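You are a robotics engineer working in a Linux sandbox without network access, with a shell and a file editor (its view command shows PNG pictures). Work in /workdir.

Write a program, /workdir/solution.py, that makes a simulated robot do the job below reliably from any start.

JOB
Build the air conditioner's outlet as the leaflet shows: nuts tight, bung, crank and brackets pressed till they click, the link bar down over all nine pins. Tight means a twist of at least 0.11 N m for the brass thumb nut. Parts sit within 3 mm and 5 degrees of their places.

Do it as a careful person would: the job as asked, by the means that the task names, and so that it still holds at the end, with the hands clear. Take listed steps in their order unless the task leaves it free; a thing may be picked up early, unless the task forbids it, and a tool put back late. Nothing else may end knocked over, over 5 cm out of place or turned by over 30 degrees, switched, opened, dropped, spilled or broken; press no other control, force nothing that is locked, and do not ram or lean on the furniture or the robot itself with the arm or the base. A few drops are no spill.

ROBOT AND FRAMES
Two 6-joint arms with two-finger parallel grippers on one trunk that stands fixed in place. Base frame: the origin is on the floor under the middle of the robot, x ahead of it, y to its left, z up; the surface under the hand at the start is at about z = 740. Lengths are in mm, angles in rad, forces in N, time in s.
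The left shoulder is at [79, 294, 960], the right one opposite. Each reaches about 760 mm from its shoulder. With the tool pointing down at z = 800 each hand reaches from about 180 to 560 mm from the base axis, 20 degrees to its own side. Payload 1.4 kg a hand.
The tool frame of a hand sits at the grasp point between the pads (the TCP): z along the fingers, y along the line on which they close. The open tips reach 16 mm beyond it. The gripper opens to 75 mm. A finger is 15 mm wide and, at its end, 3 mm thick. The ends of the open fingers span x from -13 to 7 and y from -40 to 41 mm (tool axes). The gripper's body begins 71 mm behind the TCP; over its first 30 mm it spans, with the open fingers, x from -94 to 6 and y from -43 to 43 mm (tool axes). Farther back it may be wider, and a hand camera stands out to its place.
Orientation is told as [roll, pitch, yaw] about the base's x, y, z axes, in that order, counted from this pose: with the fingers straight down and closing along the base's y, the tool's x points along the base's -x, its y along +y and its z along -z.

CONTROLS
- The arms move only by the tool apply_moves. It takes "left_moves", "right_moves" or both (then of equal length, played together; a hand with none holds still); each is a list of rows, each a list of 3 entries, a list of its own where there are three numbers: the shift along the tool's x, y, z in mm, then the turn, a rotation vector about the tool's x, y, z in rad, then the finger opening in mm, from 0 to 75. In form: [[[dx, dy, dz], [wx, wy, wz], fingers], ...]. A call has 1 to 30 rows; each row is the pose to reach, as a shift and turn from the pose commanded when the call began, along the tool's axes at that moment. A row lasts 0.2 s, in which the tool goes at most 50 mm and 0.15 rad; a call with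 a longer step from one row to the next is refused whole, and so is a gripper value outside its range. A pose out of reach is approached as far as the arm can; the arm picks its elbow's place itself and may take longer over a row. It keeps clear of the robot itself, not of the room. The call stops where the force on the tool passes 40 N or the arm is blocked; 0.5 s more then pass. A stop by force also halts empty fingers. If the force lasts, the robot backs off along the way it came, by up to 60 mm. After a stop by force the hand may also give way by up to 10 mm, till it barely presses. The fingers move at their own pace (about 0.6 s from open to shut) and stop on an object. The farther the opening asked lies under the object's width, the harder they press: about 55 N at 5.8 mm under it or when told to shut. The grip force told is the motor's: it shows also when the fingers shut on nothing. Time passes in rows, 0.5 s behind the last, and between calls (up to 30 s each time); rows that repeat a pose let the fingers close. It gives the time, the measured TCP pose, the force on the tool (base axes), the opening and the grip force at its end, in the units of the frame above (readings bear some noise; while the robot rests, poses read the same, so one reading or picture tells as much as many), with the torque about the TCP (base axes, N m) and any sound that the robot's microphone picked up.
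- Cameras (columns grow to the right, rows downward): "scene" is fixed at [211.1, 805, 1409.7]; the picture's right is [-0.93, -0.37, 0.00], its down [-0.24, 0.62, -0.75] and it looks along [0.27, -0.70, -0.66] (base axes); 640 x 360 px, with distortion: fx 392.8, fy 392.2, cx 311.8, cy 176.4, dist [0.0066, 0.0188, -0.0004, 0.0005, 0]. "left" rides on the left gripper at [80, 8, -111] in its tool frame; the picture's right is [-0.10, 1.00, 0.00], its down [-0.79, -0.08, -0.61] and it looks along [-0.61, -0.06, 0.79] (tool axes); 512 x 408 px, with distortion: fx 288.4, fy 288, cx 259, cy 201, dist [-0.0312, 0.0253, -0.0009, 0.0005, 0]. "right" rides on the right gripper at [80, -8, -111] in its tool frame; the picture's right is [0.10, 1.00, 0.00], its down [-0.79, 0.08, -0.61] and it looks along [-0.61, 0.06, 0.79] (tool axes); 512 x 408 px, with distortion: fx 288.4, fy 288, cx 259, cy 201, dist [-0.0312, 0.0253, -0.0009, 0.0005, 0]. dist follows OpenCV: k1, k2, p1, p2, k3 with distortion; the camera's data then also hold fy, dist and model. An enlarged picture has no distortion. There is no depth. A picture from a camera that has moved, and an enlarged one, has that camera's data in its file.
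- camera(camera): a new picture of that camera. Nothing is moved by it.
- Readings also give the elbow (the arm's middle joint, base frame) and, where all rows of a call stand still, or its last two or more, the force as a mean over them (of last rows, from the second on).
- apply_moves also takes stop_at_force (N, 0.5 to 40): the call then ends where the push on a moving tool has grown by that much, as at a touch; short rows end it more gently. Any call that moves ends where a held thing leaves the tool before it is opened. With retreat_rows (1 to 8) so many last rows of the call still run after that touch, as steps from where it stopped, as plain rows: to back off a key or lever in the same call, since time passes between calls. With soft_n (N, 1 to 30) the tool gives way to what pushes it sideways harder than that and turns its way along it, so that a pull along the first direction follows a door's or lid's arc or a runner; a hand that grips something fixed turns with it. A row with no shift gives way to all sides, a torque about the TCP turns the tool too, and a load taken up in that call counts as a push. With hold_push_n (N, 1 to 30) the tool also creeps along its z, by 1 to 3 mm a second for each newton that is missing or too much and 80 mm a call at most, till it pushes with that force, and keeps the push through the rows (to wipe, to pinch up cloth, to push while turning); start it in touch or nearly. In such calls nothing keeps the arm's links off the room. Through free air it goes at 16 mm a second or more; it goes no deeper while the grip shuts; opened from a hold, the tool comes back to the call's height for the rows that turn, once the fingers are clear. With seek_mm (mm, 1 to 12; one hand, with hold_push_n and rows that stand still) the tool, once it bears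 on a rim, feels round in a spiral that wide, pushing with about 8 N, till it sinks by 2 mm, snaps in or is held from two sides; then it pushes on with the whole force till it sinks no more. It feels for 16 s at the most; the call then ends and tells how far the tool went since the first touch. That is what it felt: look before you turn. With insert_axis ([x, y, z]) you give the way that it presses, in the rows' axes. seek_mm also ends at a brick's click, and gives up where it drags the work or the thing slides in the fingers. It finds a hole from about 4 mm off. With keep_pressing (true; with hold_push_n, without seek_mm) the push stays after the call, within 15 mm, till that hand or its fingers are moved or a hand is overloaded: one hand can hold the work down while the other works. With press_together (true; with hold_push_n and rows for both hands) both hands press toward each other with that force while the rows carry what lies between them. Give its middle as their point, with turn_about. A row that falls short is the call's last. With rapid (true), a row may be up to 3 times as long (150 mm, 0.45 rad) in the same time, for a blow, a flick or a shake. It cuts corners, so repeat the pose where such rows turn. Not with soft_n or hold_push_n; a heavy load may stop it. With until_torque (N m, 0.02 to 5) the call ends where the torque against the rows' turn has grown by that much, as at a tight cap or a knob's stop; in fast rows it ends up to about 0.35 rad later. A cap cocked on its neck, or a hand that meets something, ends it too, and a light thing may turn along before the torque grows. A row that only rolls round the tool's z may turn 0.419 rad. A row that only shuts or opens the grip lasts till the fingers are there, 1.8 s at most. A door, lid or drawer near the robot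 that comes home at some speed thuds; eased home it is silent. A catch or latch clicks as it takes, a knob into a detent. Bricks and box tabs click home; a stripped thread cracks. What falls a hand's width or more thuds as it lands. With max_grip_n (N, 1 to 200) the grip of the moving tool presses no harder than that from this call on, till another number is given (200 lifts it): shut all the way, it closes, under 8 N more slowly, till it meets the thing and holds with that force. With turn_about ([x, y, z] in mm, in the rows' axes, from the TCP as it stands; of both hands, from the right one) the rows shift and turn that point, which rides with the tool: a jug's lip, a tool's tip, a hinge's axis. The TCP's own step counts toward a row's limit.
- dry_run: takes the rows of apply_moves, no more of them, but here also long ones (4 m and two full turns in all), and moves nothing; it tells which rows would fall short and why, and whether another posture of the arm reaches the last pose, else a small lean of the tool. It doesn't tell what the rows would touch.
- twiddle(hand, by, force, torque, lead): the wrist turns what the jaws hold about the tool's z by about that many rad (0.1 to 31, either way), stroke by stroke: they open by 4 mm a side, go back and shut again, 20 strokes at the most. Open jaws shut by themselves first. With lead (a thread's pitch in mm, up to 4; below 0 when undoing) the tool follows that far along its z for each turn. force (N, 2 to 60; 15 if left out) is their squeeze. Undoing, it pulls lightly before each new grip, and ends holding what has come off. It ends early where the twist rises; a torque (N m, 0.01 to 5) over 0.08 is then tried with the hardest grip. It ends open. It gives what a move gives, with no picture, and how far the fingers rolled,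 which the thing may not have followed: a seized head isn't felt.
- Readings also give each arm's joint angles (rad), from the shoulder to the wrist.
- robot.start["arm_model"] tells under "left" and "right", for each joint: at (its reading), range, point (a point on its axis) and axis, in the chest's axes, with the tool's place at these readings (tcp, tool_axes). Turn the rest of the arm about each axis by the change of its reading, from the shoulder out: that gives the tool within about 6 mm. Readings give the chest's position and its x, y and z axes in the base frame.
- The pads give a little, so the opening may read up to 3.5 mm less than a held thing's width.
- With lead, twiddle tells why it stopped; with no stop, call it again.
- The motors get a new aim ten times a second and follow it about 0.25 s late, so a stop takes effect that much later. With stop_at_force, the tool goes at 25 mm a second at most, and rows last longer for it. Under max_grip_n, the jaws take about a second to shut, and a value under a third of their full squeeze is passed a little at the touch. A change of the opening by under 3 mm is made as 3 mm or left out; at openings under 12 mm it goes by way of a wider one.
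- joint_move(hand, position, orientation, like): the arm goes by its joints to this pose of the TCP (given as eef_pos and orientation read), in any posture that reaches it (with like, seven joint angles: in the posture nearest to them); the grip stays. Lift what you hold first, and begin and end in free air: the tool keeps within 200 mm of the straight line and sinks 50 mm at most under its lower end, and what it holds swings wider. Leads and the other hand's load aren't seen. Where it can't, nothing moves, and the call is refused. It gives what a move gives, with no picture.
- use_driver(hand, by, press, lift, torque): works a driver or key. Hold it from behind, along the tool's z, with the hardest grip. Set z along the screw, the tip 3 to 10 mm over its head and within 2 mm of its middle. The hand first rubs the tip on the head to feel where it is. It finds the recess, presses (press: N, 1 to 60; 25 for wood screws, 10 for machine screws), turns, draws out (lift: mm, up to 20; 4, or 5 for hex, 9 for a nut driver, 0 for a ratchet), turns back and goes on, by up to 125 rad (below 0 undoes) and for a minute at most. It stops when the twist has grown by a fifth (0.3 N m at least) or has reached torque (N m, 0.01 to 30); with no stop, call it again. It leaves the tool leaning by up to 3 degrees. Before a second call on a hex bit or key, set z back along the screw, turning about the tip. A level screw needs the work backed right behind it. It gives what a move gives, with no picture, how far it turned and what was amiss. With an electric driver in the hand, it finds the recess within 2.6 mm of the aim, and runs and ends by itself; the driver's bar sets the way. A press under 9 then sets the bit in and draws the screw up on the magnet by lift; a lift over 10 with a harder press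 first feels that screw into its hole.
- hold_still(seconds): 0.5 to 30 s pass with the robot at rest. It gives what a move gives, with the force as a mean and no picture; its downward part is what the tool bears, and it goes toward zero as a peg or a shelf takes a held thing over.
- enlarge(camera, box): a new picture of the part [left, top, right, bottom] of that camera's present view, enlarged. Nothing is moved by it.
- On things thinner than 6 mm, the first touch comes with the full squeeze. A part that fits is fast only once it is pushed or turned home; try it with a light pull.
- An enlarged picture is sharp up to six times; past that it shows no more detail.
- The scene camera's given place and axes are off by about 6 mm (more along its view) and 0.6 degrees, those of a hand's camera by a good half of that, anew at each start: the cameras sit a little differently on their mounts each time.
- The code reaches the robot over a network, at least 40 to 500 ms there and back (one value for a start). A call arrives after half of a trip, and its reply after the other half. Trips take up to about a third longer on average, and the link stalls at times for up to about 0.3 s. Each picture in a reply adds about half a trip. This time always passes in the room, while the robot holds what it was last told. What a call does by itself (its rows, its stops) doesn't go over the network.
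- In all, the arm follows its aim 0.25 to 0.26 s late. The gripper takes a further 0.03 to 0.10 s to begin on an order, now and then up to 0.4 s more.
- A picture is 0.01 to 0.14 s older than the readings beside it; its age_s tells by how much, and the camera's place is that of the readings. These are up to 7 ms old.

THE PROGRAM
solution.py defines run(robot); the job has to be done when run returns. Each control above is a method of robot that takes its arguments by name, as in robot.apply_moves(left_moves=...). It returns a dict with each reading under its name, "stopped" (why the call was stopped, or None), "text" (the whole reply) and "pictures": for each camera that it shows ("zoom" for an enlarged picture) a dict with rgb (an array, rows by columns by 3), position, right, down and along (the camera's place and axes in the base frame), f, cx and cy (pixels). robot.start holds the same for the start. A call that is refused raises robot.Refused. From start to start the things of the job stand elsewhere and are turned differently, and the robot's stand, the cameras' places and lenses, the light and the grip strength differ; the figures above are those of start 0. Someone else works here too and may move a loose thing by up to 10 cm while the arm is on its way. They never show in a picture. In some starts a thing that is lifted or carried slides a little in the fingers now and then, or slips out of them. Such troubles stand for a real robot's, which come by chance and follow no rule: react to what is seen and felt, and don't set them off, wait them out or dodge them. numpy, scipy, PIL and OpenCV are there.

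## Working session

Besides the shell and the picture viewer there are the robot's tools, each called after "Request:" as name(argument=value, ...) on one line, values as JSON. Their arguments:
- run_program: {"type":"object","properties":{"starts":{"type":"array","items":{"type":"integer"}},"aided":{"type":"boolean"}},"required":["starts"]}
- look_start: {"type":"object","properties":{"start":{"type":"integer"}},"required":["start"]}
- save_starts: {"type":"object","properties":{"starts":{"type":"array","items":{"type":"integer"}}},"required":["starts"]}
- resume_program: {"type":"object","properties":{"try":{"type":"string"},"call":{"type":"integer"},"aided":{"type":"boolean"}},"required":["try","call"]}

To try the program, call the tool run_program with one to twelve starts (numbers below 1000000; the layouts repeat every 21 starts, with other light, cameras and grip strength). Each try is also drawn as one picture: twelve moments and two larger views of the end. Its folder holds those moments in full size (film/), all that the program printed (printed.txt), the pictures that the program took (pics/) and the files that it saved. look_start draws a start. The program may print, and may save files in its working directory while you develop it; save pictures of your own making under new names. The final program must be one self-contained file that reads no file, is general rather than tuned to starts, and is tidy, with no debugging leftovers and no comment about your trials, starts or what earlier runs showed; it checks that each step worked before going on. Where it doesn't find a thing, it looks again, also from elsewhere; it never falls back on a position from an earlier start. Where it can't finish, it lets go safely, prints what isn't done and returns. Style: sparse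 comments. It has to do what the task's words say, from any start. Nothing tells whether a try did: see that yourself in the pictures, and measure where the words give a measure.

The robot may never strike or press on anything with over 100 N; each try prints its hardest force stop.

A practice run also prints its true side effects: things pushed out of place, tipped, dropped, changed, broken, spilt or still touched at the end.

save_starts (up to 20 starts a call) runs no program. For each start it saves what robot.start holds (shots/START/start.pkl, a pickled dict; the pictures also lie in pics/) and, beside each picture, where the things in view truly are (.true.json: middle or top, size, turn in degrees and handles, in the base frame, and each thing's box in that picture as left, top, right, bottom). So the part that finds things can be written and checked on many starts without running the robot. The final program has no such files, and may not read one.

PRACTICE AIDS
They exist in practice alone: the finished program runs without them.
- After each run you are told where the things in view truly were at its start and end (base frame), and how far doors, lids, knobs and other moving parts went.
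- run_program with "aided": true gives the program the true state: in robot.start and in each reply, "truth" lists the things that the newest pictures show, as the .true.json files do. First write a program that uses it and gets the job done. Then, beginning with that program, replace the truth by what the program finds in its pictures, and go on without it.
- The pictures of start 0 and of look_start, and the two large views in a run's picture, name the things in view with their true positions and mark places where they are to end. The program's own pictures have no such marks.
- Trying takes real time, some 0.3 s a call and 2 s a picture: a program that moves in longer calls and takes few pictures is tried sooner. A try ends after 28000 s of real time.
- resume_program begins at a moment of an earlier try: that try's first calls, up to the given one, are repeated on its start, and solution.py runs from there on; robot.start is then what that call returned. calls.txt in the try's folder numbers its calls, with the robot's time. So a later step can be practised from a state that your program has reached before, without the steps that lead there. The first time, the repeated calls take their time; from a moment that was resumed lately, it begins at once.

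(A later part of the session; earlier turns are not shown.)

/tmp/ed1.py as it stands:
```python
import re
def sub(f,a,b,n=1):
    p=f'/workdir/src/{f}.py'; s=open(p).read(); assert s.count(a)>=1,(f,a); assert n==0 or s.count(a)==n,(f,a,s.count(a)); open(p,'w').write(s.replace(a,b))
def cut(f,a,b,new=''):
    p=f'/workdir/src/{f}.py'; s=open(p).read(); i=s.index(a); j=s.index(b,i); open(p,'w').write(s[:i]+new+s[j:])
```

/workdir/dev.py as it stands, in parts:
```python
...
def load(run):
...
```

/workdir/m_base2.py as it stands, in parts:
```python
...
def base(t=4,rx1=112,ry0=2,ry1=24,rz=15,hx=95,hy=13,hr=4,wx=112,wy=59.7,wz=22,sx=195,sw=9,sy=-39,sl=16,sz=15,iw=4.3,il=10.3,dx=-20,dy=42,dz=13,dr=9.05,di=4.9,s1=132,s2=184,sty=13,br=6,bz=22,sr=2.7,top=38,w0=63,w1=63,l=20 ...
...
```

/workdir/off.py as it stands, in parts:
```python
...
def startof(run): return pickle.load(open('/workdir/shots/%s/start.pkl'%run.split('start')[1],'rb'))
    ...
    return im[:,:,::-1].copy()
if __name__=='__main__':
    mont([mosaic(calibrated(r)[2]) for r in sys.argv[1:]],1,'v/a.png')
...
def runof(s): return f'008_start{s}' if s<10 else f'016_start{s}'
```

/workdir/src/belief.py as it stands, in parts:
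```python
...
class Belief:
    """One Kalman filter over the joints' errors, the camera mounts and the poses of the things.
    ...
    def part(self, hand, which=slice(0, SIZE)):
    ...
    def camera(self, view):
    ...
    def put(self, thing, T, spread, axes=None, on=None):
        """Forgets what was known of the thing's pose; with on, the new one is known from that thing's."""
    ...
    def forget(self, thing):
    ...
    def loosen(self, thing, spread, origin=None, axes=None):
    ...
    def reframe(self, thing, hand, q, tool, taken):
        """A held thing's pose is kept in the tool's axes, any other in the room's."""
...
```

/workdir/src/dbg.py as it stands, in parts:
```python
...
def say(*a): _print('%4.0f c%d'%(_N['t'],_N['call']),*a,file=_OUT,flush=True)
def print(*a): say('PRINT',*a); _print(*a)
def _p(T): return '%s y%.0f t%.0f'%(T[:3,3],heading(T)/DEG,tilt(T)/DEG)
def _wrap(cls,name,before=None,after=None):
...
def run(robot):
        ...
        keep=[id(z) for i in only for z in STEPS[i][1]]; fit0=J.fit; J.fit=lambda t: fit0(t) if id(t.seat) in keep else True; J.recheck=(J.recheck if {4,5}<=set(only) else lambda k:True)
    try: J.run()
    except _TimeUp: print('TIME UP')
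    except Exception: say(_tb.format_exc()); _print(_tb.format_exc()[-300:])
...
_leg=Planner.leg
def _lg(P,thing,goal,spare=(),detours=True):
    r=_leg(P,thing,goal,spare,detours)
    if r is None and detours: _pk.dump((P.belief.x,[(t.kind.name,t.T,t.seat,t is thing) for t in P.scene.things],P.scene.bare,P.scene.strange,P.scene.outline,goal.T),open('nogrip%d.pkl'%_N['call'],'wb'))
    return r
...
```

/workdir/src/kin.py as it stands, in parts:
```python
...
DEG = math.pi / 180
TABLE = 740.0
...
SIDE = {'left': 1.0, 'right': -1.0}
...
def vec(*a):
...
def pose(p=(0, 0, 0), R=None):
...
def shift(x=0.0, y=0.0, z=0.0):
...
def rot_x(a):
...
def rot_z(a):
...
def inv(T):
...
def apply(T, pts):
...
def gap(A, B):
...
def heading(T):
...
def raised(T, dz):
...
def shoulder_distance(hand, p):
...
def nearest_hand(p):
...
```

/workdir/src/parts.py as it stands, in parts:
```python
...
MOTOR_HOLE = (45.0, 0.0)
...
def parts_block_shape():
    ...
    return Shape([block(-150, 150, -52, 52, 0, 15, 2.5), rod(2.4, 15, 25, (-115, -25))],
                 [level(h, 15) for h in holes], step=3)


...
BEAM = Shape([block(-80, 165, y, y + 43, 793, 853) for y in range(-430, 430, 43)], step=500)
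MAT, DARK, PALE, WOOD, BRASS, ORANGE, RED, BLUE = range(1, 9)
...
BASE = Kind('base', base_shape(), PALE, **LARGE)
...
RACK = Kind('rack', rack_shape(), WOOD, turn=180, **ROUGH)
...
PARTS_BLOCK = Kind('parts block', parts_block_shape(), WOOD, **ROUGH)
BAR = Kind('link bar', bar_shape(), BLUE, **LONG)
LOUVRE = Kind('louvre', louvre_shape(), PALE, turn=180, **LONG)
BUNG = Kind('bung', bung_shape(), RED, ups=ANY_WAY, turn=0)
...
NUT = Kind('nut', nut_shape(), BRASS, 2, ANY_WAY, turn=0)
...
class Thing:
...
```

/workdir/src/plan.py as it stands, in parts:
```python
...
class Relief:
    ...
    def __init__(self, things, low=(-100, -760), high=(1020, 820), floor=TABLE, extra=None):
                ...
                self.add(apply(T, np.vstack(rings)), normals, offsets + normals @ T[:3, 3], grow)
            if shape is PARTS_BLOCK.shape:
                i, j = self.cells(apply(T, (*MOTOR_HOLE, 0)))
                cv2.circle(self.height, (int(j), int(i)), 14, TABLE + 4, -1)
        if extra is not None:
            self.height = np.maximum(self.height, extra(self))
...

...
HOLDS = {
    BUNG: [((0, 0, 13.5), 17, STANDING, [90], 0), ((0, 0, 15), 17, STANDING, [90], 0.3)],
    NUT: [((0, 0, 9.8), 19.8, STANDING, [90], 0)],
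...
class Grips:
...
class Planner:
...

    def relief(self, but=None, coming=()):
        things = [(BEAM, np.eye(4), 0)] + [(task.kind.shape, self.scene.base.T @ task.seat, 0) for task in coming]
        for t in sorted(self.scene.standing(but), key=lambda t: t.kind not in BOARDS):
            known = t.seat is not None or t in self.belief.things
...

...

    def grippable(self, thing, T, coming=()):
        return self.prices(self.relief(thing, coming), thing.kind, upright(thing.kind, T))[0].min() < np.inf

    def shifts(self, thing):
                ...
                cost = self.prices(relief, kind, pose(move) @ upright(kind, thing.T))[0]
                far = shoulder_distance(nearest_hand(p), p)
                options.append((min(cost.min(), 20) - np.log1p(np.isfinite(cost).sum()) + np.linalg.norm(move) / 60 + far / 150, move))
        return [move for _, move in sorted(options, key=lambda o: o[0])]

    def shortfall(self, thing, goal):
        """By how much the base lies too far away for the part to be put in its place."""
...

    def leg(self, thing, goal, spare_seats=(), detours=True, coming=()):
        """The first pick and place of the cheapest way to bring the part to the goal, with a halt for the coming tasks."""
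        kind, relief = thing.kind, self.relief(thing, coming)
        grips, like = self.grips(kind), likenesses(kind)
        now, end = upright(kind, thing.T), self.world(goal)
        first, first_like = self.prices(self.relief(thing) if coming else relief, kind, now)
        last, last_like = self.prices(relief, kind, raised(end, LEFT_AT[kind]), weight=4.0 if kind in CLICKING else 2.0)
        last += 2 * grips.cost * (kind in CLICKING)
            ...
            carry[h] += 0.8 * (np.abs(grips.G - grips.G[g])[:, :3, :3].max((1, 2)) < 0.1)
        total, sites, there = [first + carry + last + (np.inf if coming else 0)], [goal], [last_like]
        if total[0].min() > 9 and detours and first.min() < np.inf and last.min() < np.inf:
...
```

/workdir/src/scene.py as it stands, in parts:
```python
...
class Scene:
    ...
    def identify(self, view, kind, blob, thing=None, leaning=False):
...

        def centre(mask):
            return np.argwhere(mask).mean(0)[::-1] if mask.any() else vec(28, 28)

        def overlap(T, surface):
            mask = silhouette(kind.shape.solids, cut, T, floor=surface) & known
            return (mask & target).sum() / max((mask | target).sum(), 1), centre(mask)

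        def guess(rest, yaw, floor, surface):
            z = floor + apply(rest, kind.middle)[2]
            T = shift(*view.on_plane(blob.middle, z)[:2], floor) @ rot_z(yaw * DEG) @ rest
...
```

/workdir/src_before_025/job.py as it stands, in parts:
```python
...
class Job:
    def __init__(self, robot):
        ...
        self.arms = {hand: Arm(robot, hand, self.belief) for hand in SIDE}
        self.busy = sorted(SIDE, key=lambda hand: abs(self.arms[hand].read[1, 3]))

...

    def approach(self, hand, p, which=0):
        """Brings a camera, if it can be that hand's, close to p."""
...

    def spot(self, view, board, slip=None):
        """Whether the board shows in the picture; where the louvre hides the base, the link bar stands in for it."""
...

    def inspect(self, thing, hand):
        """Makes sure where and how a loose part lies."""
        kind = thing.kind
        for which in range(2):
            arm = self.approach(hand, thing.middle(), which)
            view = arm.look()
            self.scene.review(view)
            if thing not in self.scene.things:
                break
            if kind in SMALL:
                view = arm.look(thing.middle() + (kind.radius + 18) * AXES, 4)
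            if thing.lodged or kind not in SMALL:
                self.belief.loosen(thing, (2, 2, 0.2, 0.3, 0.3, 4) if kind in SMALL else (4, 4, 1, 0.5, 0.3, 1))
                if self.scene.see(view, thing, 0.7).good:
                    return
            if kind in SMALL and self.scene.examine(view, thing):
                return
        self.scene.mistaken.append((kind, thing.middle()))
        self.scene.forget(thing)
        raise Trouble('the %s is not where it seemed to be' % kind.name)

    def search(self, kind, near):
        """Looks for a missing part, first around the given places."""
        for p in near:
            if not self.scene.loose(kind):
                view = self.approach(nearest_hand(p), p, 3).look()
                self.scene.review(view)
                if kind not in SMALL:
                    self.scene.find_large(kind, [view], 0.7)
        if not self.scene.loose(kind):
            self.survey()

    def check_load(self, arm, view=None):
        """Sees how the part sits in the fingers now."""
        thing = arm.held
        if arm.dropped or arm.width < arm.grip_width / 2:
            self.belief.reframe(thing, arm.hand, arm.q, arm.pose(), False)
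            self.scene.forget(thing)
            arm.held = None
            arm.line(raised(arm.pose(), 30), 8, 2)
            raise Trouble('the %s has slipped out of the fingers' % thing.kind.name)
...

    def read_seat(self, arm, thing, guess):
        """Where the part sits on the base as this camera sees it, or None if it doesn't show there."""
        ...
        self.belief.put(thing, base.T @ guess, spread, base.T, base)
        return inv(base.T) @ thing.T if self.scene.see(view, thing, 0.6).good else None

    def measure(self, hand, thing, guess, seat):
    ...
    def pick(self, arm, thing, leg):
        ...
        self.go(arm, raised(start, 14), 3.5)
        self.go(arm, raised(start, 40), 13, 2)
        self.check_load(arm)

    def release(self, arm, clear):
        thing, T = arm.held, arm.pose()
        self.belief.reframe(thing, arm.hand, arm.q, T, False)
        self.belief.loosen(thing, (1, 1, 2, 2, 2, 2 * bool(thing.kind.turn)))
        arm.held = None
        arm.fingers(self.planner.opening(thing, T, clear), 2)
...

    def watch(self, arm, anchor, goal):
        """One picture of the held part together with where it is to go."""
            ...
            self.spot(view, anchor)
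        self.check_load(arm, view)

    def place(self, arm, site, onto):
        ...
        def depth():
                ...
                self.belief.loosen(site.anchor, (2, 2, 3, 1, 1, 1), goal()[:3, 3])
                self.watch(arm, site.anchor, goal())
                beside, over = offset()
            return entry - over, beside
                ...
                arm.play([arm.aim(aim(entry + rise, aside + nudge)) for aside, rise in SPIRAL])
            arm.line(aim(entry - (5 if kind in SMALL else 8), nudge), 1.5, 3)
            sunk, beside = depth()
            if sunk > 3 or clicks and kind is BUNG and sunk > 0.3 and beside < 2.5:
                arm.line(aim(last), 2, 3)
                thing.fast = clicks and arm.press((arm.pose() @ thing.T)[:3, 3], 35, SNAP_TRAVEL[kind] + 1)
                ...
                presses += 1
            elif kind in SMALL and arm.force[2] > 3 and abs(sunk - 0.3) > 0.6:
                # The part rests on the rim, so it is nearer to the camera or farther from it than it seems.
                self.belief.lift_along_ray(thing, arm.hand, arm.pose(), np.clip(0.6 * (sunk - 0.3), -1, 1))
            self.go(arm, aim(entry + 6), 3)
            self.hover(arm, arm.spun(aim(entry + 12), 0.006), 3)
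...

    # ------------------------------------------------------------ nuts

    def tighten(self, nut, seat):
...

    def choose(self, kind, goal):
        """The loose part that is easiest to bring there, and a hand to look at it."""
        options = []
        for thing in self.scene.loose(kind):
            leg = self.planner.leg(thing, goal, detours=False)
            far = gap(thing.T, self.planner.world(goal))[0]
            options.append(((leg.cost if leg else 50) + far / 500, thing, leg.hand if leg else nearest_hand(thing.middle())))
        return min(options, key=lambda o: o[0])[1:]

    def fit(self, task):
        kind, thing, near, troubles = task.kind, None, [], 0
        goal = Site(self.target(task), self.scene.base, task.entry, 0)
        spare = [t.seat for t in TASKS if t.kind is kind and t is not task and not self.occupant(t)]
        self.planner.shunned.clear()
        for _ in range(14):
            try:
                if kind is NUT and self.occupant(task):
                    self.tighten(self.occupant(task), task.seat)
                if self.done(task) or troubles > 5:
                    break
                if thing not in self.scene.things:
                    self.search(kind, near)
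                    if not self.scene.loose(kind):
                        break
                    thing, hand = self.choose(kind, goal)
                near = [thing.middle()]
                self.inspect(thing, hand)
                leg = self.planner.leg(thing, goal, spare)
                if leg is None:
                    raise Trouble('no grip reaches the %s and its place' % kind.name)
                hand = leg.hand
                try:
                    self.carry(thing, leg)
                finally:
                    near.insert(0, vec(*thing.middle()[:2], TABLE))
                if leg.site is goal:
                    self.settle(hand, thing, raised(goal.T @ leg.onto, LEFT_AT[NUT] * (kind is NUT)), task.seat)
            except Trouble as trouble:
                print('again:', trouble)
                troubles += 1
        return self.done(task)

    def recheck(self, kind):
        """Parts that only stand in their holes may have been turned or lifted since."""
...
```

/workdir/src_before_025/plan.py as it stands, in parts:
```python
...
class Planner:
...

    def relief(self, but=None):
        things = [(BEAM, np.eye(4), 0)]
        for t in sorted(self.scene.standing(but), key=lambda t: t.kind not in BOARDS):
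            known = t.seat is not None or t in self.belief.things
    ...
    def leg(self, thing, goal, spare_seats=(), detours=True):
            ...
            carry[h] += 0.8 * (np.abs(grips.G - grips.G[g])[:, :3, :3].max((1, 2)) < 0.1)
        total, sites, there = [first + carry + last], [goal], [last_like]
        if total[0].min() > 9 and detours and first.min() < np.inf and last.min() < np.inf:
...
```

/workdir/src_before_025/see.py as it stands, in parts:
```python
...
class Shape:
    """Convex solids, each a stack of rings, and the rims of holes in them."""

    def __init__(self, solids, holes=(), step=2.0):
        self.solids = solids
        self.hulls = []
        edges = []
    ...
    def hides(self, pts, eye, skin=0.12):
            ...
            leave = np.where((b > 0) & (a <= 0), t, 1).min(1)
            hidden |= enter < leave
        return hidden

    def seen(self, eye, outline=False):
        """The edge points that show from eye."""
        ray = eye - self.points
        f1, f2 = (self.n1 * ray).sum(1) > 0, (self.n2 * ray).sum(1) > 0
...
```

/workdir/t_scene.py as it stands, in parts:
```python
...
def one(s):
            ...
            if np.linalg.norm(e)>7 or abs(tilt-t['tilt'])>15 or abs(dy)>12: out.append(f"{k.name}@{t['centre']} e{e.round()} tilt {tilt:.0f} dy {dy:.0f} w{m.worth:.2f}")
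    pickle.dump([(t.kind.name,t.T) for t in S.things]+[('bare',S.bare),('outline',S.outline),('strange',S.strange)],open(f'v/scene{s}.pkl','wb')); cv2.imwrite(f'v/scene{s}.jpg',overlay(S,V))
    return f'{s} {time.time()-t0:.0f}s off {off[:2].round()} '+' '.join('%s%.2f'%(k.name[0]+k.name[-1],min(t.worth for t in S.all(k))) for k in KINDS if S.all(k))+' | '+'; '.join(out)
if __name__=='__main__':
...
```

```bash
cd /workdir; cat > /tmp/ed4.py <<'E'
exec(open('/tmp/ed1.py').read())
cut('job',"    def approach","    def spot",'''    def approach(self, hand, p, which=0, wide=False):
        """Brings a camera, if it can be that hand's, close to p; which tells from which side."""
        options = []
        for hand in sorted(SIDE, key=lambda h: h != hand):
            if len(options) <= which:
                options += [(hand, T) for T in self.planner.vantages(hand, p, wide)]
        if not options:
            raise Trouble('no camera gets near enough')
        hand, T = options[which % len(options)]
        arm = self.use(hand)
        self.travel(arm, T, 75)
        return arm

''')
cut('job',"    def inspect","    def read_seat",'''    def inspect(self, thing, hand):
        """Makes sure where and how a loose part lies; what isn't plain must be borne out from another side."""
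        kind, guessed = thing.kind, False
        for which in range(4 if kind in SMALL else 2):
            arm = self.approach(hand, thing.middle(), which)
            view = arm.look()
            self.scene.review(view)
            if thing not in self.scene.things:
                break
            if kind in SMALL:
                view = arm.look(thing.middle() + (kind.radius + 18) * AXES, 4)
            if thing.lodged or kind not in SMALL:
                self.belief.loosen(thing, (2, 2, 0.2, 0.3, 0.3, 4) if kind in SMALL else (4, 4, 1, 0.5, 0.3, 1))
            if (thing.lodged or kind not in SMALL or guessed) and self.scene.see(view, thing, 0.62 if guessed else 0.7).good:
                return
            guessed = kind in SMALL and self.scene.examine(view, thing)
            if guessed and (thing.worth > 1.25 or which == 3):
                return
        self.scene.mistaken.append((kind, thing.middle()))
        self.scene.forget(thing)
        raise Trouble('the %s is not where it seemed to be' % kind.name)

    def search(self, kind):
        """Looks for a missing part, first around where one was lost."""
        for p in self.lost[kind][::-1][:2] * 2:
            if self.scene.missing(kind):
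                self.searches += 1
                view = self.approach(nearest_hand(p), p, self.searches % 4, True).look()
                self.scene.review(view)
                if kind in SMALL:
                    self.scene.find_small([view], True)
                else:
                    any(self.scene.find_large(kind, [view], 0.7, fallen) for fallen in (None, 6, 28, 62))
        if not self.scene.loose(kind):
            self.survey()

    def check_load(self, arm, view=None, touched=True):
        """Sees how the part sits in the fingers now; it turns far only where it has touched something."""
        thing = arm.held
        if arm.dropped or arm.width < arm.grip_width / 2:
            self.belief.reframe(thing, arm.hand, arm.q, arm.pose(), False)
            self.scene.forget(thing)
            arm.held = None
            arm.line(raised(arm.pose(), 30), 8, 2)
            raise Trouble('the %s has slipped out of the fingers' % thing.kind.name)
        view = view or arm.look(surroundings(thing.kind, arm.pose() @ thing.T, 8))
        self.belief.loosen(thing, (0.15, 0.05, 0.15, 0.1, 0.4, 0.1), np.zeros(3))
        return self.scene.see(view, thing, 0.5, (3, 0.3, 3, 1, 8 if touched else 3, 1))

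''')
sub('job',"""        return inv(base.T) @ thing.T if self.scene.see(view, thing, 0.6).good else None
""","""        found = self.scene.see(view, thing, 0.6, (0, 0, 0, 0, 0, 20) if kind in (VANE, CRANK) else None)
        return inv(base.T) @ thing.T if found.good else None
""")
sub('job',"""        self.go(arm, raised(start, 40), 13, 2)
        self.check_load(arm)
""","""        self.go(arm, raised(start, 40), 13, 2)
        found = self.check_load(arm)
        if found.amount > 25 and found.score < 0.25:
            self.go(arm, raised(start, 14), 13)
            arm.line(start, 3.5, 2)
            self.release(arm, leg.first_clear)
            raise Trouble('the %s has turned in the fingers' % kind.name)
""")
sub('job',"""    def watch(self, arm, anchor, goal):""","""    def watch(self, arm, anchor, goal, touched=False):""")
sub('job',"self.check_load(arm, view)\n","self.check_load(arm, view, touched)\n")
sub('job',"""                self.watch(arm, site.anchor, goal())
                beside, over = offset()""","""                self.watch(arm, site.anchor, goal(), True)
                beside, over = offset()""")
sub('job',"""                self.watch(arm, site.anchor, goal())
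                if gap(command""","""                self.watch(arm, site.anchor, goal(), attempt > 0)
                if gap(command""")
cut('job',"            arm.line(aim(entry - (5 if","                arm.line(aim(last), 2, 3)","""            dip = 5 if kind in SMALL else 8
            arm.line(aim(entry - dip, nudge), 1.5, 3)
            sunk, beside = depth()
            inside = sunk > 3 or clicks and kind is BUNG and sunk > 0.3 and beside < 2.5
            if not inside and sunk > 1.2:
                arm.line(aim(entry - dip - 2.5, nudge), 1.5, 3)
                inside = depth()[0] > max(3.5, sunk + 1.2)
            if inside:
""")
cut('job',"            elif kind in SMALL and arm.force[2] > 3","            self.go(arm, aim(entry + 6), 3)")
sub('job',"""    # ------------------------------------------------------------ nuts
""",'''    def drag(self, thing, moves):
        """Presses the shut fingertips on the thing and draws it over the table."""
        plan = self.planner.pull(thing, moves)
        if plan is None:
            raise Trouble('the %s is out of reach' % thing.kind.name)
        hand, T, move = plan
        arm, touch = self.use(hand), inv(thing.T) @ T
        self.travel(arm, raised(T, 25), 0)
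        self.scene.see(arm.look(surroundings(thing.kind, thing.T, 15), 4), thing)
        self.hover(arm, raised(thing.T @ touch, 3))
        T = raised(thing.T @ touch, -10 if thing.kind is BASE else -6)
        if arm.line(T, 2, 3):
            arm.line(pose(move) @ T, 3, 4)
        arm.line(raised(arm.pose(), 30), 5, 2)
        self.belief.put(thing, pose(move) @ thing.T, (8, 8, 0.2, 0.05, 0.05, 4))
        thing.lodged = False

    def bring_near(self, thing, goal):
        """Where no grip serves, draws the base nearer, or else the part."""
        far = self.planner.shortfall(thing, goal)
        if not far:
            return self.drag(thing, self.planner.shifts(thing))
        self.drag(self.scene.base, [vec(-far - 8, 0, 0)])
        self.sight(self.arms[self.busy[0]], self.scene.base)
        for other in self.scene.all(RACK) + self.scene.loose(BAR) + self.scene.loose(LOUVRE):
            self.scene.forget(other)
        self.survey()

    # ------------------------------------------------------------ nuts
''')
cut('job',"    def choose","    def recheck",'''    def choose(self, kind, goal):
        """The loose part that is in the way on the base or else easiest to bring there, and a hand to look at it."""
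        options = []
        for thing in self.scene.loose(kind):
            leg = self.planner.leg(thing, goal, detours=False)
            far = gap(thing.T, self.planner.world(goal))[0]
            in_way = any(t.kind is BASE and inside > -10 for t, inside in self.scene.beneath(thing.middle()))
            hand = leg.hand if leg else nearest_hand(thing.middle())
            options.append(((leg.cost if leg else 50) + far / 500 - 100 * in_way, thing, hand))
        return min(options, key=lambda o: o[0])[1:]

    def fit(self, task):
        kind, thing, troubles = task.kind, None, 0
        goal = Site(self.target(task), self.scene.base, task.entry, 0)
        spare = [t.seat for t in TASKS if t.kind is kind and t is not task and not self.occupant(t)]
        self.planner.shunned.clear()
        for _ in range(24):
            try:
                if kind is NUT and self.occupant(task):
                    self.tighten(self.occupant(task), task.seat)
                if self.done(task) or troubles > 8:
                    break
                if thing not in self.scene.things:
                    self.search(kind)
                    if not self.scene.loose(kind):
                        raise Trouble('no %s is to be seen' % kind.name)
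                    thing, hand = self.choose(kind, goal)
                self.inspect(thing, hand)
                leg = self.planner.leg(thing, goal, spare)
                if leg is None:
                    self.bring_near(thing, goal)
                    continue
                hand = leg.hand
                self.carry(thing, leg)
                if leg.site is goal:
                    self.settle(hand, thing, raised(goal.T @ leg.onto, LEFT_AT[NUT] * (kind is NUT)), task.seat)
            except Trouble as trouble:
                print('again:', trouble)
                troubles += 1
                if thing and thing not in self.scene.things:
                    self.lost[kind].append(vec(*thing.middle()[:2], TABLE))
                    thing = None
        return self.done(task)

''')
sub('job',"""        self.busy = sorted(SIDE""","""        self.lost, self.searches = collections.defaultdict(list), -1
        self.busy = sorted(SIDE""")
sub('dbg',"""def _lg(P,thing,goal,spare=(),detours=True):
    r=_leg(P,thing,goal,spare,detours)
    if r is None and detours:""","""_wrap(Planner,'shortfall',lambda *a:_N.update(nodump=1),lambda r,*a:(say(' shortfall',r),_N.update(nodump=0)))
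_wrap(Planner,'pull',None,lambda r,P,t,m:say(' pull',t.kind.name,len(m),r and (r[0],_p(r[1]),r[2])))
_wrap(Job,'drag',lambda *a:_N.update(press=1),lambda *a:_N.update(press=0))
_wrap(Job,'search',lambda J,k:J.scene.missing(k) and say(' search',k.name),None)
def _lg(P,thing,goal,spare=(),detours=True,coming=()):
    r=_leg(P,thing,goal,spare,detours,coming)
    if r is None and detours and not _N.get('nodump'):""")
E
python /tmp/ed4.py; cat > t_plan.py <<'E'
from off import *
def scene(s):
    B=Belief(startof(runof(s))); S=Scene(B); K={k.name:k for k in KINDS}
    for n,T in pickle.load(open(f'v/scene{s}.pkl','rb')):
        if n in K: t=Thing(K[n],T); S.things.append(t); B.put(t,T,(1,)*6)
        else: setattr(S,n,T)
    FIX={3:(NUT,(507,-401,740),100),7:(NUT,(435,-279,740),200),19:(BUNG,(497,-248,744),0),10:(NUT,(242,-399,755),None),12:(NUT,(542,-150,755),None),6:(NUT,(391,-251,740),None)}
    if s in FIX:
        k,p,yaw=FIX[s]; t=min(S.all(k),key=lambda t:np.linalg.norm(t.T[:3,3]-p)); t.T=pose(p)@(k.rests[0] if yaw is None else rot_z(yaw*DEG)@k.rests[1])
    for t in S.things:
        if t.kind in SMALL and abs(t.T[2,2])>.98: t.T=shift(*t.T[:3,3])@rot_z(heading(t.T))@(np.eye(4) if t.T[2,2]>0 else rot_x(math.pi))
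        if t.kind in SMALL:
            r=min(t.kind.rests,key=lambda r:np.linalg.norm(r[2,:3]-upright(t.kind,t.T)[2,:3])); t.T=upright(t.kind,t.T); d=t.T@inv(r); t.T=pose(d[:3,3])@rot_z(heading(d))@r
            low=apply(t.T,t.kind.shape.corners)[:,2].min(); fl=min((f for f,_ in S.floors(t.middle())),key=lambda f:abs(f-low)); t.T=raised(t.T,fl-low)
        if t.kind in(BAR,LOUVRE): t.T=shift(*t.T[:2,3],758)@rot_z(heading(t.T))
    S.base=S.all(BASE)[0]; return S
def tilt(T): return math.acos(min(1,-T[2,2]))/DEG
def one(s):
    S=scene(s); P=Planner(S); P.grips=GR.get; out=[]; t0=time.time()
    for kind,seats,entry in STEPS:
        for i,seat in enumerate(seats):
            goal=Site(seat,S.base,entry,0); L=S.loose(kind)
            if not L: out.append(kind.name+' NONE'); continue
            c=[P.leg(t,goal,detours=False) for t in L] if len(L)>1 else [None]
            t=min(zip(L,c),key=lambda tc:(tc[1].cost if tc[1] else 99+gap(tc[0].T,P.world(goal))[0]))[0]; txt=kind.name[:3]+':'
            for n in range(7):
                leg=P.leg(t,goal,seats[i+1:])
                if leg is None:
                    far=P.shortfall(t,goal); w=S.base if far else t
                    plan=P.pull(w,[vec(-far-8,0,0)] if far else P.shifts(t))
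                    if plan is None: txt+='FAIL(far%d@%s)'%(far,t.T[:3,3].round()); break
                    txt+='DRAG(%s,%s,t%.0f,%d,%d) '%(w.kind.name[:4],plan[0][0],tilt(plan[1]),*plan[2][:2]); w.T=pose(plan[2])@w.T
                    if far:
                        R=S.all(RACK)[0]; push=max(apply(R.T,RACK.shape.corners)[:,0].max()-apply(w.T,BASE.shape.corners)[:,0].min(),0); txt+='rack%.0f '%push
                        for o in [R]+S.loose(BAR)+S.loose(LOUVRE): o.T=shift(-push)@o.T
                    continue
                A=t.T@leg.G; t.T=P.world(leg.site)@leg.onto; txt+='%s%.0f/%.0f%s '%(leg.hand[0],tilt(A),tilt(t.T@leg.G),'p' if kind is VANE and leg.width>4 or kind is BAR and leg.width>20 else '')
                if leg.site is goal: break
            t.seat=seat; out.append(txt.strip().replace(' ',','))
    return f'{s} {time.time()-t0:.0f}s '+' '.join(out).replace(' van:',' ')
t0=time.time(); GR={k:Grips(k) for k in HOLDS}
if __name__=='__main__':
    from multiprocessing import Pool
    cv2.setNumThreads(1)
    for r in Pool(2).imap(one,[int(a) for a in sys.argv[1:]] or range(20)): print(r,flush=True)
E
timeout 570 python t_plan.py 2 3 4 14 19 7
```

```text
2 52s bun:DRAG(base,l,t40,-56,0),rack11,r0/0,l45/45 mot:r40/40 nut:r45/45 nut:r30/30 cra:r45/45,r40/40 l40/40 l40/40 l30/30 l30/30 r40/40 l60/60p l50/50 l0/0,l45/45 lin:DRAG(base,l,t25,-32,0),rack32,l40/40p bra:DRAG(brac,r,t42,-21,-12),r45/45,l0/0 bra:r40/50,r10/10 lou:l25/25
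3 103s bun:r40/40 mot:r45/45,r10/10 nut:r10/10 nut:r0/0,r60/30 cra:r0/0,r50/40,r20/20 l30/30 l30/30 l30/30p l0/0,l20/20 l60/60p l50/50p,r30/30 l50/50p,l45/45 l0/0,l40/40 lin:r30/30p bra:DRAG(brac,r,t54,-69,-39),r45/45,l50/40,l10/10 bra:r0/0,r50/40,r0/0 lou:r15/15
4 110s bun:r10/10 mot:r30/30,l0/0 nut:r30/30 nut:r40/40 cra:r0/0,r15/51,r45/45,r40/40 r10/10 r30/30 r30/30p r45/45p l20/20 l20/20p l60/60,l40/40 l20/20,r30/30 lin:r0/0 bra:r20/20 bra:r30/30,l50/40,l20/20 lou:DRAG(base,r,t25,-24,0),rack5,r20/20
14 89s bun:r0/0,l20/20 mot:r0/0 nut:r10/10 nut:r10/10 cra:r0/0,r50/40,r20/20 l10/10 l20/20 l10/10 l30/30 r30/30 r40/40 l20/20p l20/20p lin:l15/15 bra:DRAG(brac,l,t40,0,50),l30/30,l60/30 bra:r50/40,r0/0 lou:l15/15
19 53s bun:FAIL(far0@[,506.,-248.,,752.]) mot:r0/0 nut:r10/10 nut:r0/0 cra:r45/45,r20/20 l10/10 l10/10 l10/10 l10/10 r40/40 l45/45 l30/30p l30/30,l20/20 lin:l30/30 bra:DRAG(brac,r,t42,0,-80),r40/40,l50/40,l10/10 bra:r45/45,r0/0 lou:l5/5
7 76s bun:r40/40 mot:r0/0 nut:r40/40 nut:r20/60,r0/10 cra:FAIL(far0@[,606.,-376.,,751.]) l30/30 l30/30 l20/20 l10/10p l45/45,r30/30 l50/50p,l0/0,r30/30 l0/0,r30/30 l20/20,r30/30 lin:l35/35 bra:r50/40,l10/10 bra:r20/20,r50/40,r0/0 lou:r15/15
```

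```bash
cd /workdir; cat > /tmp/crop.py <<'E'
import sys; sys.path.insert(0,'/workdir')
from t_why import *
import t_scene
ims=[]
for s,name,k in ((7,'crank',CRANK),(19,'bung',BUNG)):
    th=[t for t in things(s) if name in t['name']]; print(s,[(t['centre'],t['tilt'],t['yaw']) for t in th])
    S,V=t_scene.survey(s); t=S.all(k)[0]; p=t.middle()
    V=sorted([v for v in V if v.free(v.project(p),20)],key=lambda v:np.linalg.norm(v.T[:3,3]-p))[:3]; row=[]
    for v in V:
        v.T=S.belief.camera(v); r=S.examine(v,t); print(r,t.T[:3,3].round(),t.T[:3,2].round(2),t.T[2,:3].round(2),round(t.worth,2),apply(inv(S.all(PARTS_BLOCK)[0].T),t.middle()).round(1))
        c=v.project(p); r=45*v.f[0]/apply(inv(v.T),p)[2]; cut,uv=v.window(c,r,300); im=sample(v.raw,uv)[:,:,::-1].copy()
        for q in edge_points(k.shape,v,t.T)[1]: cv2.circle(im,tuple(np.int32((q-c+r)*150/r).tolist()),0,(0,255,0))
        row.append(im)
    row+=[np.zeros_like(row[0])]*(3-len(row)); P=Planner(S); P.grips=GR.get; print(why(P,t,upright(k,t.T))); ims.append(np.hstack(row+[pic(P,t,t.T,name)]))
    pickle.dump((S.belief.x,[(o.kind.name,o.T,o.seat,o is t) for o in S.things],S.bare,S.strange,S.outline,None),open(f'v/case{s}.pkl','wb'))
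cv2.imwrite('v/a.jpg',np.vstack(ims))
E
python /tmp/crop.py
```

```text
7 []
True [ 606. -376.  751.] [0.37 0.93 0.  ] [0.87 0.5  0.  ] 1.38 [120.2  -9.6  14.9]
True [ 603. -376.  762.] [ 0.34  0.94 -0.  ] [ 0.99 -0.11 -0.  ] 1.4 [118.1  -9.4  20.4]
True [ 605. -375.  761.] [0.3  0.95 0.  ] [ 0.99 -0.11  0.  ] 1.36 [118.3  -8.3  20.6]
r r550 n854 reach181 room144 both7 allowed7 bestroom2.7 bestease1.09
19 [([497.0, -248.0, 752.0], 90, -90.0)]
False [ 500. -248.  744.] [0. 0. 1.] [0. 0. 1.] 1.46 [49.2 -2.7 13.2]
False [ 499. -246.  744.] [0. 0. 1.] [0. 0. 1.] 1.42 [48.4 -0.1 13.2]
False [ 500. -247.  744.] [0. 0. 1.] [0. 0. 1.] 1.44 [49.3 -1.2 13.2]
l r702 n2448 reach54 room120 both0 allowed0 bestroom-6.1 bestease0.00 | r r444 n2448 reach1032 room120 both71 allowed71 bestroom1.1 bestease1.18
```

View /workdir/v/a.jpg

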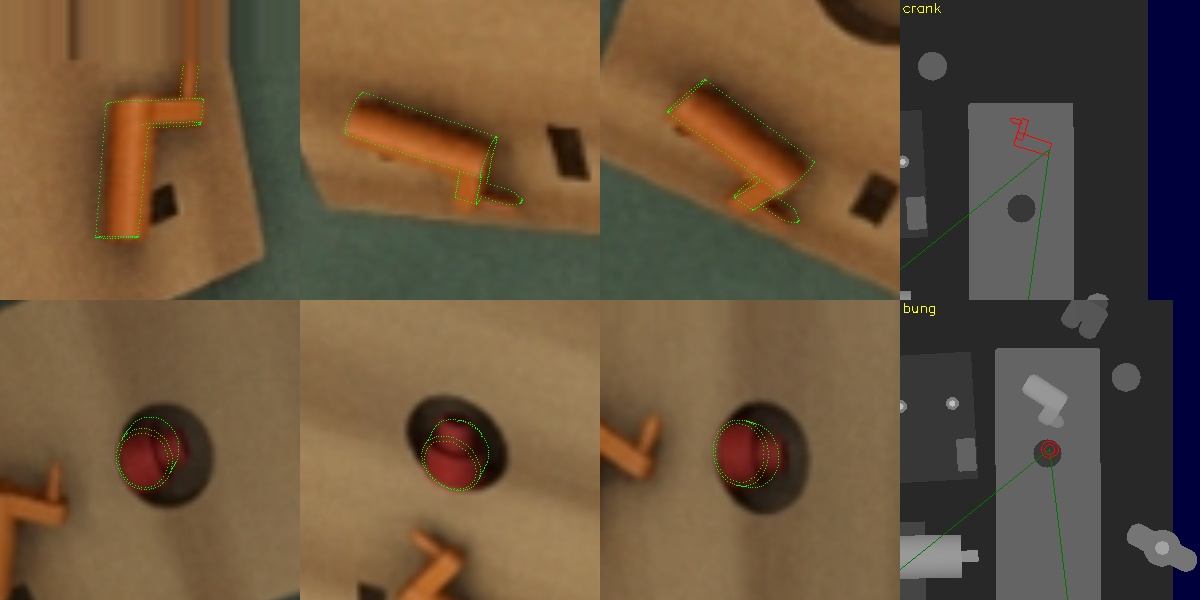

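```bash
cd /workdir; cat > /tmp/ed5.py <<'E'
exec(open('/tmp/ed1.py').read())
sub('see','''    """Convex solids, each a stack of rings, and the rims of holes in them."""

    def __init__(self, solids, holes=(), step=2.0):
        self.solids = solids
''','''    """Convex solids, each a stack of rings, and the rims of holes in them; a well is a round hole that one can see into."""

    def __init__(self, solids, holes=(), step=2.0, well=None):
        self.solids, self.well = solids, well
''')
sub('see','''            hidden |= enter < leave
''','''            hidden |= enter < leave
        if self.well is not None:
            middle = self.well.mean(0)
            through = pts + (eye - pts) * ((middle[2] - pts[:, 2:]) / (eye[2] - pts[:, 2:]))
            hidden &= np.linalg.norm(through - middle, axis=1) > np.linalg.norm(self.well[0] - middle) - 1
''')
sub('parts','''                 [level(h, 15) for h in holes], step=3)''','''                 [level(h, 15) for h in holes], step=3, well=level(holes[1], 15))''')
sub('plan','''            if shape is PARTS_BLOCK.shape:
                i, j = self.cells(apply(T, (*MOTOR_HOLE, 0)))
                cv2.circle(self.height, (int(j), int(i)), 14, TABLE + 4, -1)
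''','''            if shape.well is not None:
                cv2.fillConvexPoly(self.height, np.int32((apply(T, shape.well)[:, :2] - self.low)[:, ::-1] * 16), TABLE + 4, shift=4)
''')
sub('scene','''            mask = silhouette(kind.shape.solids, cut, T, floor=surface) & known
''','''            mask = silhouette(kind.shape.solids, cut, T, floor=surface)
            if well.any():
                mask |= silhouette(kind.shape.solids, cut, T) & well
            mask &= known
''')
sub('scene','''        def centre(mask):''','''        well = silhouette([[apply(t.T, t.kind.shape.well)] for t in self.all(PARTS_BLOCK)], cut, np.eye(4))

        def centre(mask):''')
sub('scene',"> 0.5)\n\n        well =","> 0.5)\n        well =")
sub('plan',"""((0, 0, 15), 17, STANDING, [90], 0.3)],""","""((0, 0, 15), 17, STANDING, [90], 0.3), ((0, 0, 4), 9.9, STANDING, [90], 3)],""")
E
python /tmp/ed5.py; sed -i "s/for s,name,k in ((7,'crank',CRANK),(19,'bung',BUNG))/for s,name,k in ((19,'bung',BUNG),)/" /tmp/crop.py; python /tmp/crop.py
```

```text
19 [([497.0, -248.0, 752.0], 90, -90.0)]
True [ 497. -251.  755.] [0. 0. 1.] [-0. -0.  1.] 1.34 [45.7 -5.7 24.2]
True [ 501. -247.  744.] [0. 0. 1.] [-0. -0.  1.] 1.43 [49.7 -1.3 13.2]
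True [ 501. -246.  744.] [ 0. -0.  1.] [-0.  0.  1.] 1.34 [49.7 -0.2 13.2]
l r701 n2448 reach55 room128 both0 allowed0 bestroom-6.1 bestease0.00 | r r444 n2448 reach1035 room128 both78 allowed78 bestroom1.7 bestease1.18
```

```bash
cd /workdir; cat > /tmp/h19.py <<'E'
import sys; sys.path.insert(0,'/workdir')
from t_why import *
import t_scene
S,V=t_scene.survey(19); k=BUNG; t=S.all(k)[0]; p=t.middle(); R=k.rests
V=sorted([v for v in V if v.free(v.project(p),20)],key=lambda v:np.linalg.norm(v.T[:3,3]-p))[:3]
P=Planner(S); P.grips=GR.get; goal=Site(STEPS[0][1][0],S.base,7.5,0)
for v in V:
    v.T=S.belief.camera(v); b=S.blobs(v,RED,t)[0]
    for r in R:
        k.rests=[r]; f=S.identify(v,k,b,t)
        if f: print(r[2,:3].round(),round(f.worth,2),round(f.score,2),f.floor,apply(inv(S.all(PARTS_BLOCK)[0].T)@f.T,k.middle).round(1),f.T[:3,2].round(2))
        if r is R[1]: T=f.T
    k.rests=R; t.T=T; S.belief.put(t,T,(1,)*6); print('  ',why(P,t,upright(k,T)))
l=P.leg(t,goal); print(l and (l.hand,l.width,l.cost,tilt(t.T@l.G)))
E
python /tmp/h19.py & (timeout 500 python mock.py 4 "[0,8]" > /tmp/m4.txt 2>&1; tail -5 /tmp/m4.txt; grep -E "FITTED|PRINT|pull|shortfall|Error|END" /tmp/mock4/out.txt | cut -c1-160 | head -20); wait
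```

```text
[0. 0. 1.] 1.34 0.79 755.0 [45.7 -5.4 24.2] [ 0. -0.  1.]
[1. 0. 0.] 1.27 0.71 744.0 [48.9 -1.  12.5] [0.99 0.17 0.  ]
[ 0.  0. -1.] 1.28 0.73 755.0 [47.7 -2.8 24.3] [-0. -0. -1.]
   l r697 n294 reach0 room0 both0 allowed0 bestroom-99.0 bestease-9.00 | r r434 n294 reach88 room0 both0 allowed0 bestroom-5.3 bestease-9.00
[0. 0. 1.] 1.43 0.85 744.0 [49.3 -1.5 13.3] [ 0. -0.  1.]
[1. 0. 0.] 1.37 0.82 744.0 [48.6 -1.2 12.5] [ 1.    0.07 -0.  ]
[ 0.  0. -1.] 1.27 0.74 755.0 [47.5 -1.5 24.3] [-0.  0. -1.]
   l r696 n294 reach0 room0 both0 allowed0 bestroom-99.0 bestease-9.00 | r r434 n294 reach88 room0 both0 allowed0 bestroom-5.3 bestease-9.00
[0. 0. 1.] 1.34 0.72 744.0 [48.9 -0.2 13.3] [0. 0. 1.]
[1. 0. 0.] 1.31 0.7 744.0 [48.7 -1.2 12.5] [ 1.    0.08 -0.  ]
[ 0.  0. -1.] 1.2 0.54 755.0 [44.6  0.2 24.2] [ 0.  0. -1.]
   l r696 n294 reach0 room0 both0 allowed0 bestroom-99.0 bestease-9.00 | r r434 n294 reach88 room0 both0 allowed0 bestroom-5.3 bestease-9.00
None
not done: vane
not done: link bar
not done: bracket
not done: bracket
not done: louvre
  85 c55  shortfall 0
  85 c55  pull bung 2 ('right', '[ 276.  -328.8  776. ] y-75 t0', array([12.5, 21.7,  0. ]))
 107 c65 PRINT again: the bung is not where it seemed to be
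 110 c69  shortfall 0
 110 c69  pull bung 8 ('right', '[ 276.5 -329.3  776. ] y-75 t0', array([ 0., 50.,  0.]))
 134 c79 PRINT again: the bung is not where it seemed to be
 138 c83  shortfall 0
 138 c83  pull bung 8 ('right', '[ 276.7 -329.4  776. ] y-75 t0', array([ 0., 50.,  0.]))
 161 c93 PRINT again: the bung is not where it seemed to be
 165 c97  shortfall 0
 165 c97  pull bung 8 ('right', '[ 276.9 -329.4  776. ] y-75 t0', array([ 0., 50.,  0.]))
 188 c107 PRINT again: the bung is not where it seemed to be
 192 c111  shortfall 0
 192 c111  pull bung 8 ('right', '[ 277.  -329.4  776. ] y-75 t0', array([ 0., 50.,  0.]))
 216 c121 PRINT again: the bung is not where it seemed to be
 220 c125  shortfall 0
 220 c125  pull bung 8 ('right', '[ 277.2 -329.5  776. ] y-75 t0', array([ 0., 50.,  0.]))
 243 c135 PRINT again: the bung is not where it seemed to be
 247 c139  shortfall 0
 247 c139  pull bung 8 ('right', '[ 277.3 -329.4  776. ] y-75 t0', array([ 0., 50.,  0.]))
```

```bash
cd /workdir; cat > /tmp/ed6.py <<'E'
exec(open('/tmp/ed1.py').read())
sub('plan',"""    def relief(self, but=None, coming=()):
        things = [(BEAM, np.eye(4), 0)] + [(task.kind.shape, self.scene.base.T @ task.seat, 0) for task in coming]
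""","""    def relief(self, but=None):
        things = [(BEAM, np.eye(4), 0)]
""")
sub('plan',"""    def grippable(self, thing, T, coming=()):
        return self.prices(self.relief(thing, coming),""","""    def grippable(self, thing, T):
        return self.prices(self.relief(thing),""")
sub('plan',"""    def leg(self, thing, goal, spare_seats=(), detours=True, coming=()):
        \"\"\"The first pick and place of the cheapest way to bring the part to the goal, with a halt for the coming tasks.\"\"\"
        kind, relief = thing.kind, self.relief(thing, coming)
""","""    def leg(self, thing, goal, spare_seats=(), detours=True, give=0.0):
        \"\"\"The first pick and place of the cheapest way to bring the part to the goal.

        With give, the fingertips may come to rest on what lies around the part, that much short of their grip.\"\"\"
        kind, relief = thing.kind, self.relief(thing)
""")
sub('plan',"""        first, first_like = self.prices(self.relief(thing) if coming else relief, kind, now)
""","""        relief.maps[0] -= give
        first, first_like = self.prices(relief, kind, now)
        relief.maps[0] += give
""")
sub('plan',"[first + carry + last + (np.inf if coming else 0)]","[first + carry + last]")
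sub('plan',""", ((0, 0, 4), 9.9, STANDING, [90], 3)],""","],")
sub('plan',"""                far = shoulder_distance(nearest_hand(p), p)
                options.append((min(cost.min(), 20) - np.log1p(np.isfinite(cost).sum()) + np.linalg.norm(move) / 60 + far / 150, move))
""","""                far = shoulder_distance(nearest_hand(p), p)
                if cost.min() < np.inf or 580 < far < shoulder_distance(nearest_hand(p), p - move) - 15:
                    ease = np.log1p(np.isfinite(cost).sum()) - min(cost.min(), 20)
                    options.append((np.linalg.norm(move) / 60 + far / 150 - ease, move))
""")
sub('job',"""draws it over the table.\"\"\"
        plan = self.planner.pull(thing, moves)
        if plan is None:
            raise Trouble('the %s is out of reach' % thing.kind.name)
""","""draws it over the table, if there is a way to.\"\"\"
        plan = self.planner.pull(thing, moves)
        if plan is None:
            return False
""")
sub('job',"""        thing.lodged = False

    def bring_near""","""        thing.lodged = False
        return True

    def bring_near""")
sub('job',"""        self.drag(self.scene.base, [vec(-far - 8, 0, 0)])
""","""        if not self.drag(self.scene.base, [vec(-far - 8, 0, 0)]):
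            return False
""")
sub('job',"""            self.scene.forget(other)
        self.survey()
""","""            self.scene.forget(other)
        self.survey()
        return True
""")
sub('job',"""                if leg is None:
                    self.bring_near(thing, goal)
                    continue
""","""                if leg is None and self.bring_near(thing, goal):
                    continue
                leg = leg or self.planner.leg(thing, goal, spare, give=6.0)
                if leg is None:
                    raise Trouble('no grip reaches the %s and its place' % kind.name)
""")
sub('dbg',"coming=()):","give=0):"); sub('dbg',"detours,coming)","detours,give)")
E
python /tmp/ed6.py; sed -i 's/^l=P.leg(t,goal);/print(P.shortfall(t,goal),P.shifts(t)); l=P.leg(t,goal,give=6);/; s/tilt(t.T@l.G)))$/tilt(t.T@l.G),P.world(l.site).round(1),inv(l.G)[:3,3]))/' /tmp/h19.py; python /tmp/h19.py | tail -6; grep -m3 -B6 shortfall /tmp/mock4/out.txt | head -12| cut -c1-160; grep "thing bung" /tmp/mock4/out.txt | head -2
```

```text
   l r696 n294 reach0 room0 both0 allowed0 bestroom-99.0 bestease-9.00 | r r434 n294 reach88 room0 both0 allowed0 bestroom-5.3 bestease-9.00
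0 []
('right', np.float64(17.0), np.float64(21.526582049205015), 0.03409318057466574, array([[  -0. ,   -0.9,    0.5,  427.4],
       [   0. ,   -0.5,   -0.9, -251.9],
       [   1. ,    0. ,    0. ,  763.6],
       [   0. ,    0. ,    0. ,    1. ]]), array([16.5,  0. , 14. ]))
  80 c51   thing bung [ 280.8 -343.1  740.1] y0 t0 w1.62
  80 c51 FIT bung [-20.   42.    5.6] cpu223
  85 c53       trim [ 0. -0.  0.] 0.0
  85 c54     v27 see parts block 0.96/58 s9 [ 4.1 -3.3 -1.6 -0.  -0.2 -0.1] 
  85 c55     v28 see bung 1.00/66 s2 [ 0.  -0.  -2.6  0.2 -0.4 -0.1] 
  85 c55   examine bung True [ 275.  -334.8  739.9] y-0 t0 w1.56
  85 c55  shortfall 0
--
 107 c65   forget bung [ 287.5 -314.9  739.6] y-0 t0
 107 c65 PRINT again: the bung is not where it seemed to be
 110 c67       trim [-0. -0. -0.] 0.0
 110 c68     v31 see parts block 0.96/48 s5 [ 3.  -1.7 -0.7 -0.1 -0.   0. ] 
  80 c51   thing bung [ 280.8 -343.1  740.1] y0 t0 w1.62
```

```bash
cd /workdir; python - <<'E'
exec(open('/tmp/ed1.py').read())
sub('dbg',"    try: J.run()\n","    fit1=J.fit; J.fit=lambda t: fit1(t) or t.kind in (BUNG,NUT,BRACKET)\n    try: J.run()\n")
E
(timeout 560 python mock.py 3 "[7,8]" > /tmp/m3.txt 2>&1; grep -E "FITTED|PRINT|pull|shortfall|Error|END" /tmp/mock3/out.txt | cut -c1-160 | head -12) & (timeout 560 python mock.py 0 "[0,4]" trouble > /tmp/m0.txt 2>&1; grep -E "FITTED|PRINT|pull|shortfall|Error|END" /tmp/mock0/out.txt | cut -c1-160 | head -14); wait; ./mk.sh ""
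```

```text
  83 c54  shortfall 0
  83 c54  pull bracket 12 ('right', '[ 766.8 -373.8  766.1] y-75 t54', array([-80.,   0.,   0.]))
 108 c65 PRINT again: the bracket is not where it seemed to be
 110 c68  shortfall 0
 110 c68  pull bracket 12 ('right', '[ 767.1 -373.8  766.1] y-75 t54', array([-80.,   0.,   0.]))
 135 c79 PRINT again: the bracket is not where it seemed to be
 137 c82  shortfall 0
 137 c82  pull bracket 12 ('right', '[ 767.  -373.8  766.2] y-75 t54', array([-80.,   0.,   0.]))
 162 c93 PRINT again: the bracket is not where it seemed to be
 164 c96  shortfall 0
 164 c96  pull bracket 12 ('right', '[ 767.  -373.8  766.2] y-75 t54', array([-80.,   0.,   0.]))
 190 c107 PRINT again: the bracket is not where it seemed to be
grep: /tmp/mock0/out.txt: No such file or directory
```

```bash
cd /workdir; tail -5 /tmp/m0.txt; ls -d /tmp/mock*; grep -E "FITTED|PRINT|pull|shortfall|Error|END|search" /tmp/mock0*/out.txt | cut -c1-160 | head -14; tail -3 /tmp/mock3/out.txt | cut -c1-200
```

```text
Traceback (most recent call last):
  File "/workdir/mock.py", line 4, in <module>
    START=int(sys.argv[1]); STEPSEL=eval(sys.argv[2]) if len(sys.argv)>2 else None; TROUBLE=float(sys.argv[3]) if len(sys.argv)>3 else 0
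                                                                                            ~~~~~^^^^^^^^^^^^^
ValueError: could not convert string to float: 'trouble'
/tmp/mock1
/tmp/mock18
/tmp/mock3
/tmp/mock4
/tmp/mock5
/tmp/mock8
 417 c242 scales [0.  0.  0.  0.1 0.  0. ]
 417 c242 END cpu85
 417 c242 TRUE [('bracket', [0.3, 0.0, 13.3, 0.1, 0.1, -180.0])]grep: /tmp/mock0*/out.txt: No such file or directory
```

```bash
cd /workdir; (timeout 560 python mock.py 0 "[0,4]" 0.3 > /tmp/m0.txt 2>&1; grep -E "FITTED|PRINT|pull|shortfall|Error|END|search" /tmp/mock0/out.txt | cut -c1-160 | head -24) & (timeout 560 python mock.py 2 "[0]" > /tmp/m2.txt 2>&1; grep -E "FITTED|PRINT|pull|shortfall|Error|END" /tmp/mock2/out.txt | cut -c1-160 | head -5;  grep -c Error /tmp/mock2/out.txt); wait; ./mk.sh ""
```

```text
 160 c101 PRINT again: the base does not lie as it did
TypeError: <lambda>() takes 5 positional arguments but 6 were given
 184 c120 END cpu88
  83 c55  shortfall 56
  83 c55  pull base 1 ('left', '[639.3  15.9 759.5] y-105 t40', array([-64.,   0.,   0.]))
 183 c113  shortfall 56
 183 c113  pull base 1 ('left', '[639.3  15.7 759.6] y-105 t40', array([-64.,   0.,   0.]))
 282 c171  shortfall 56
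0
```

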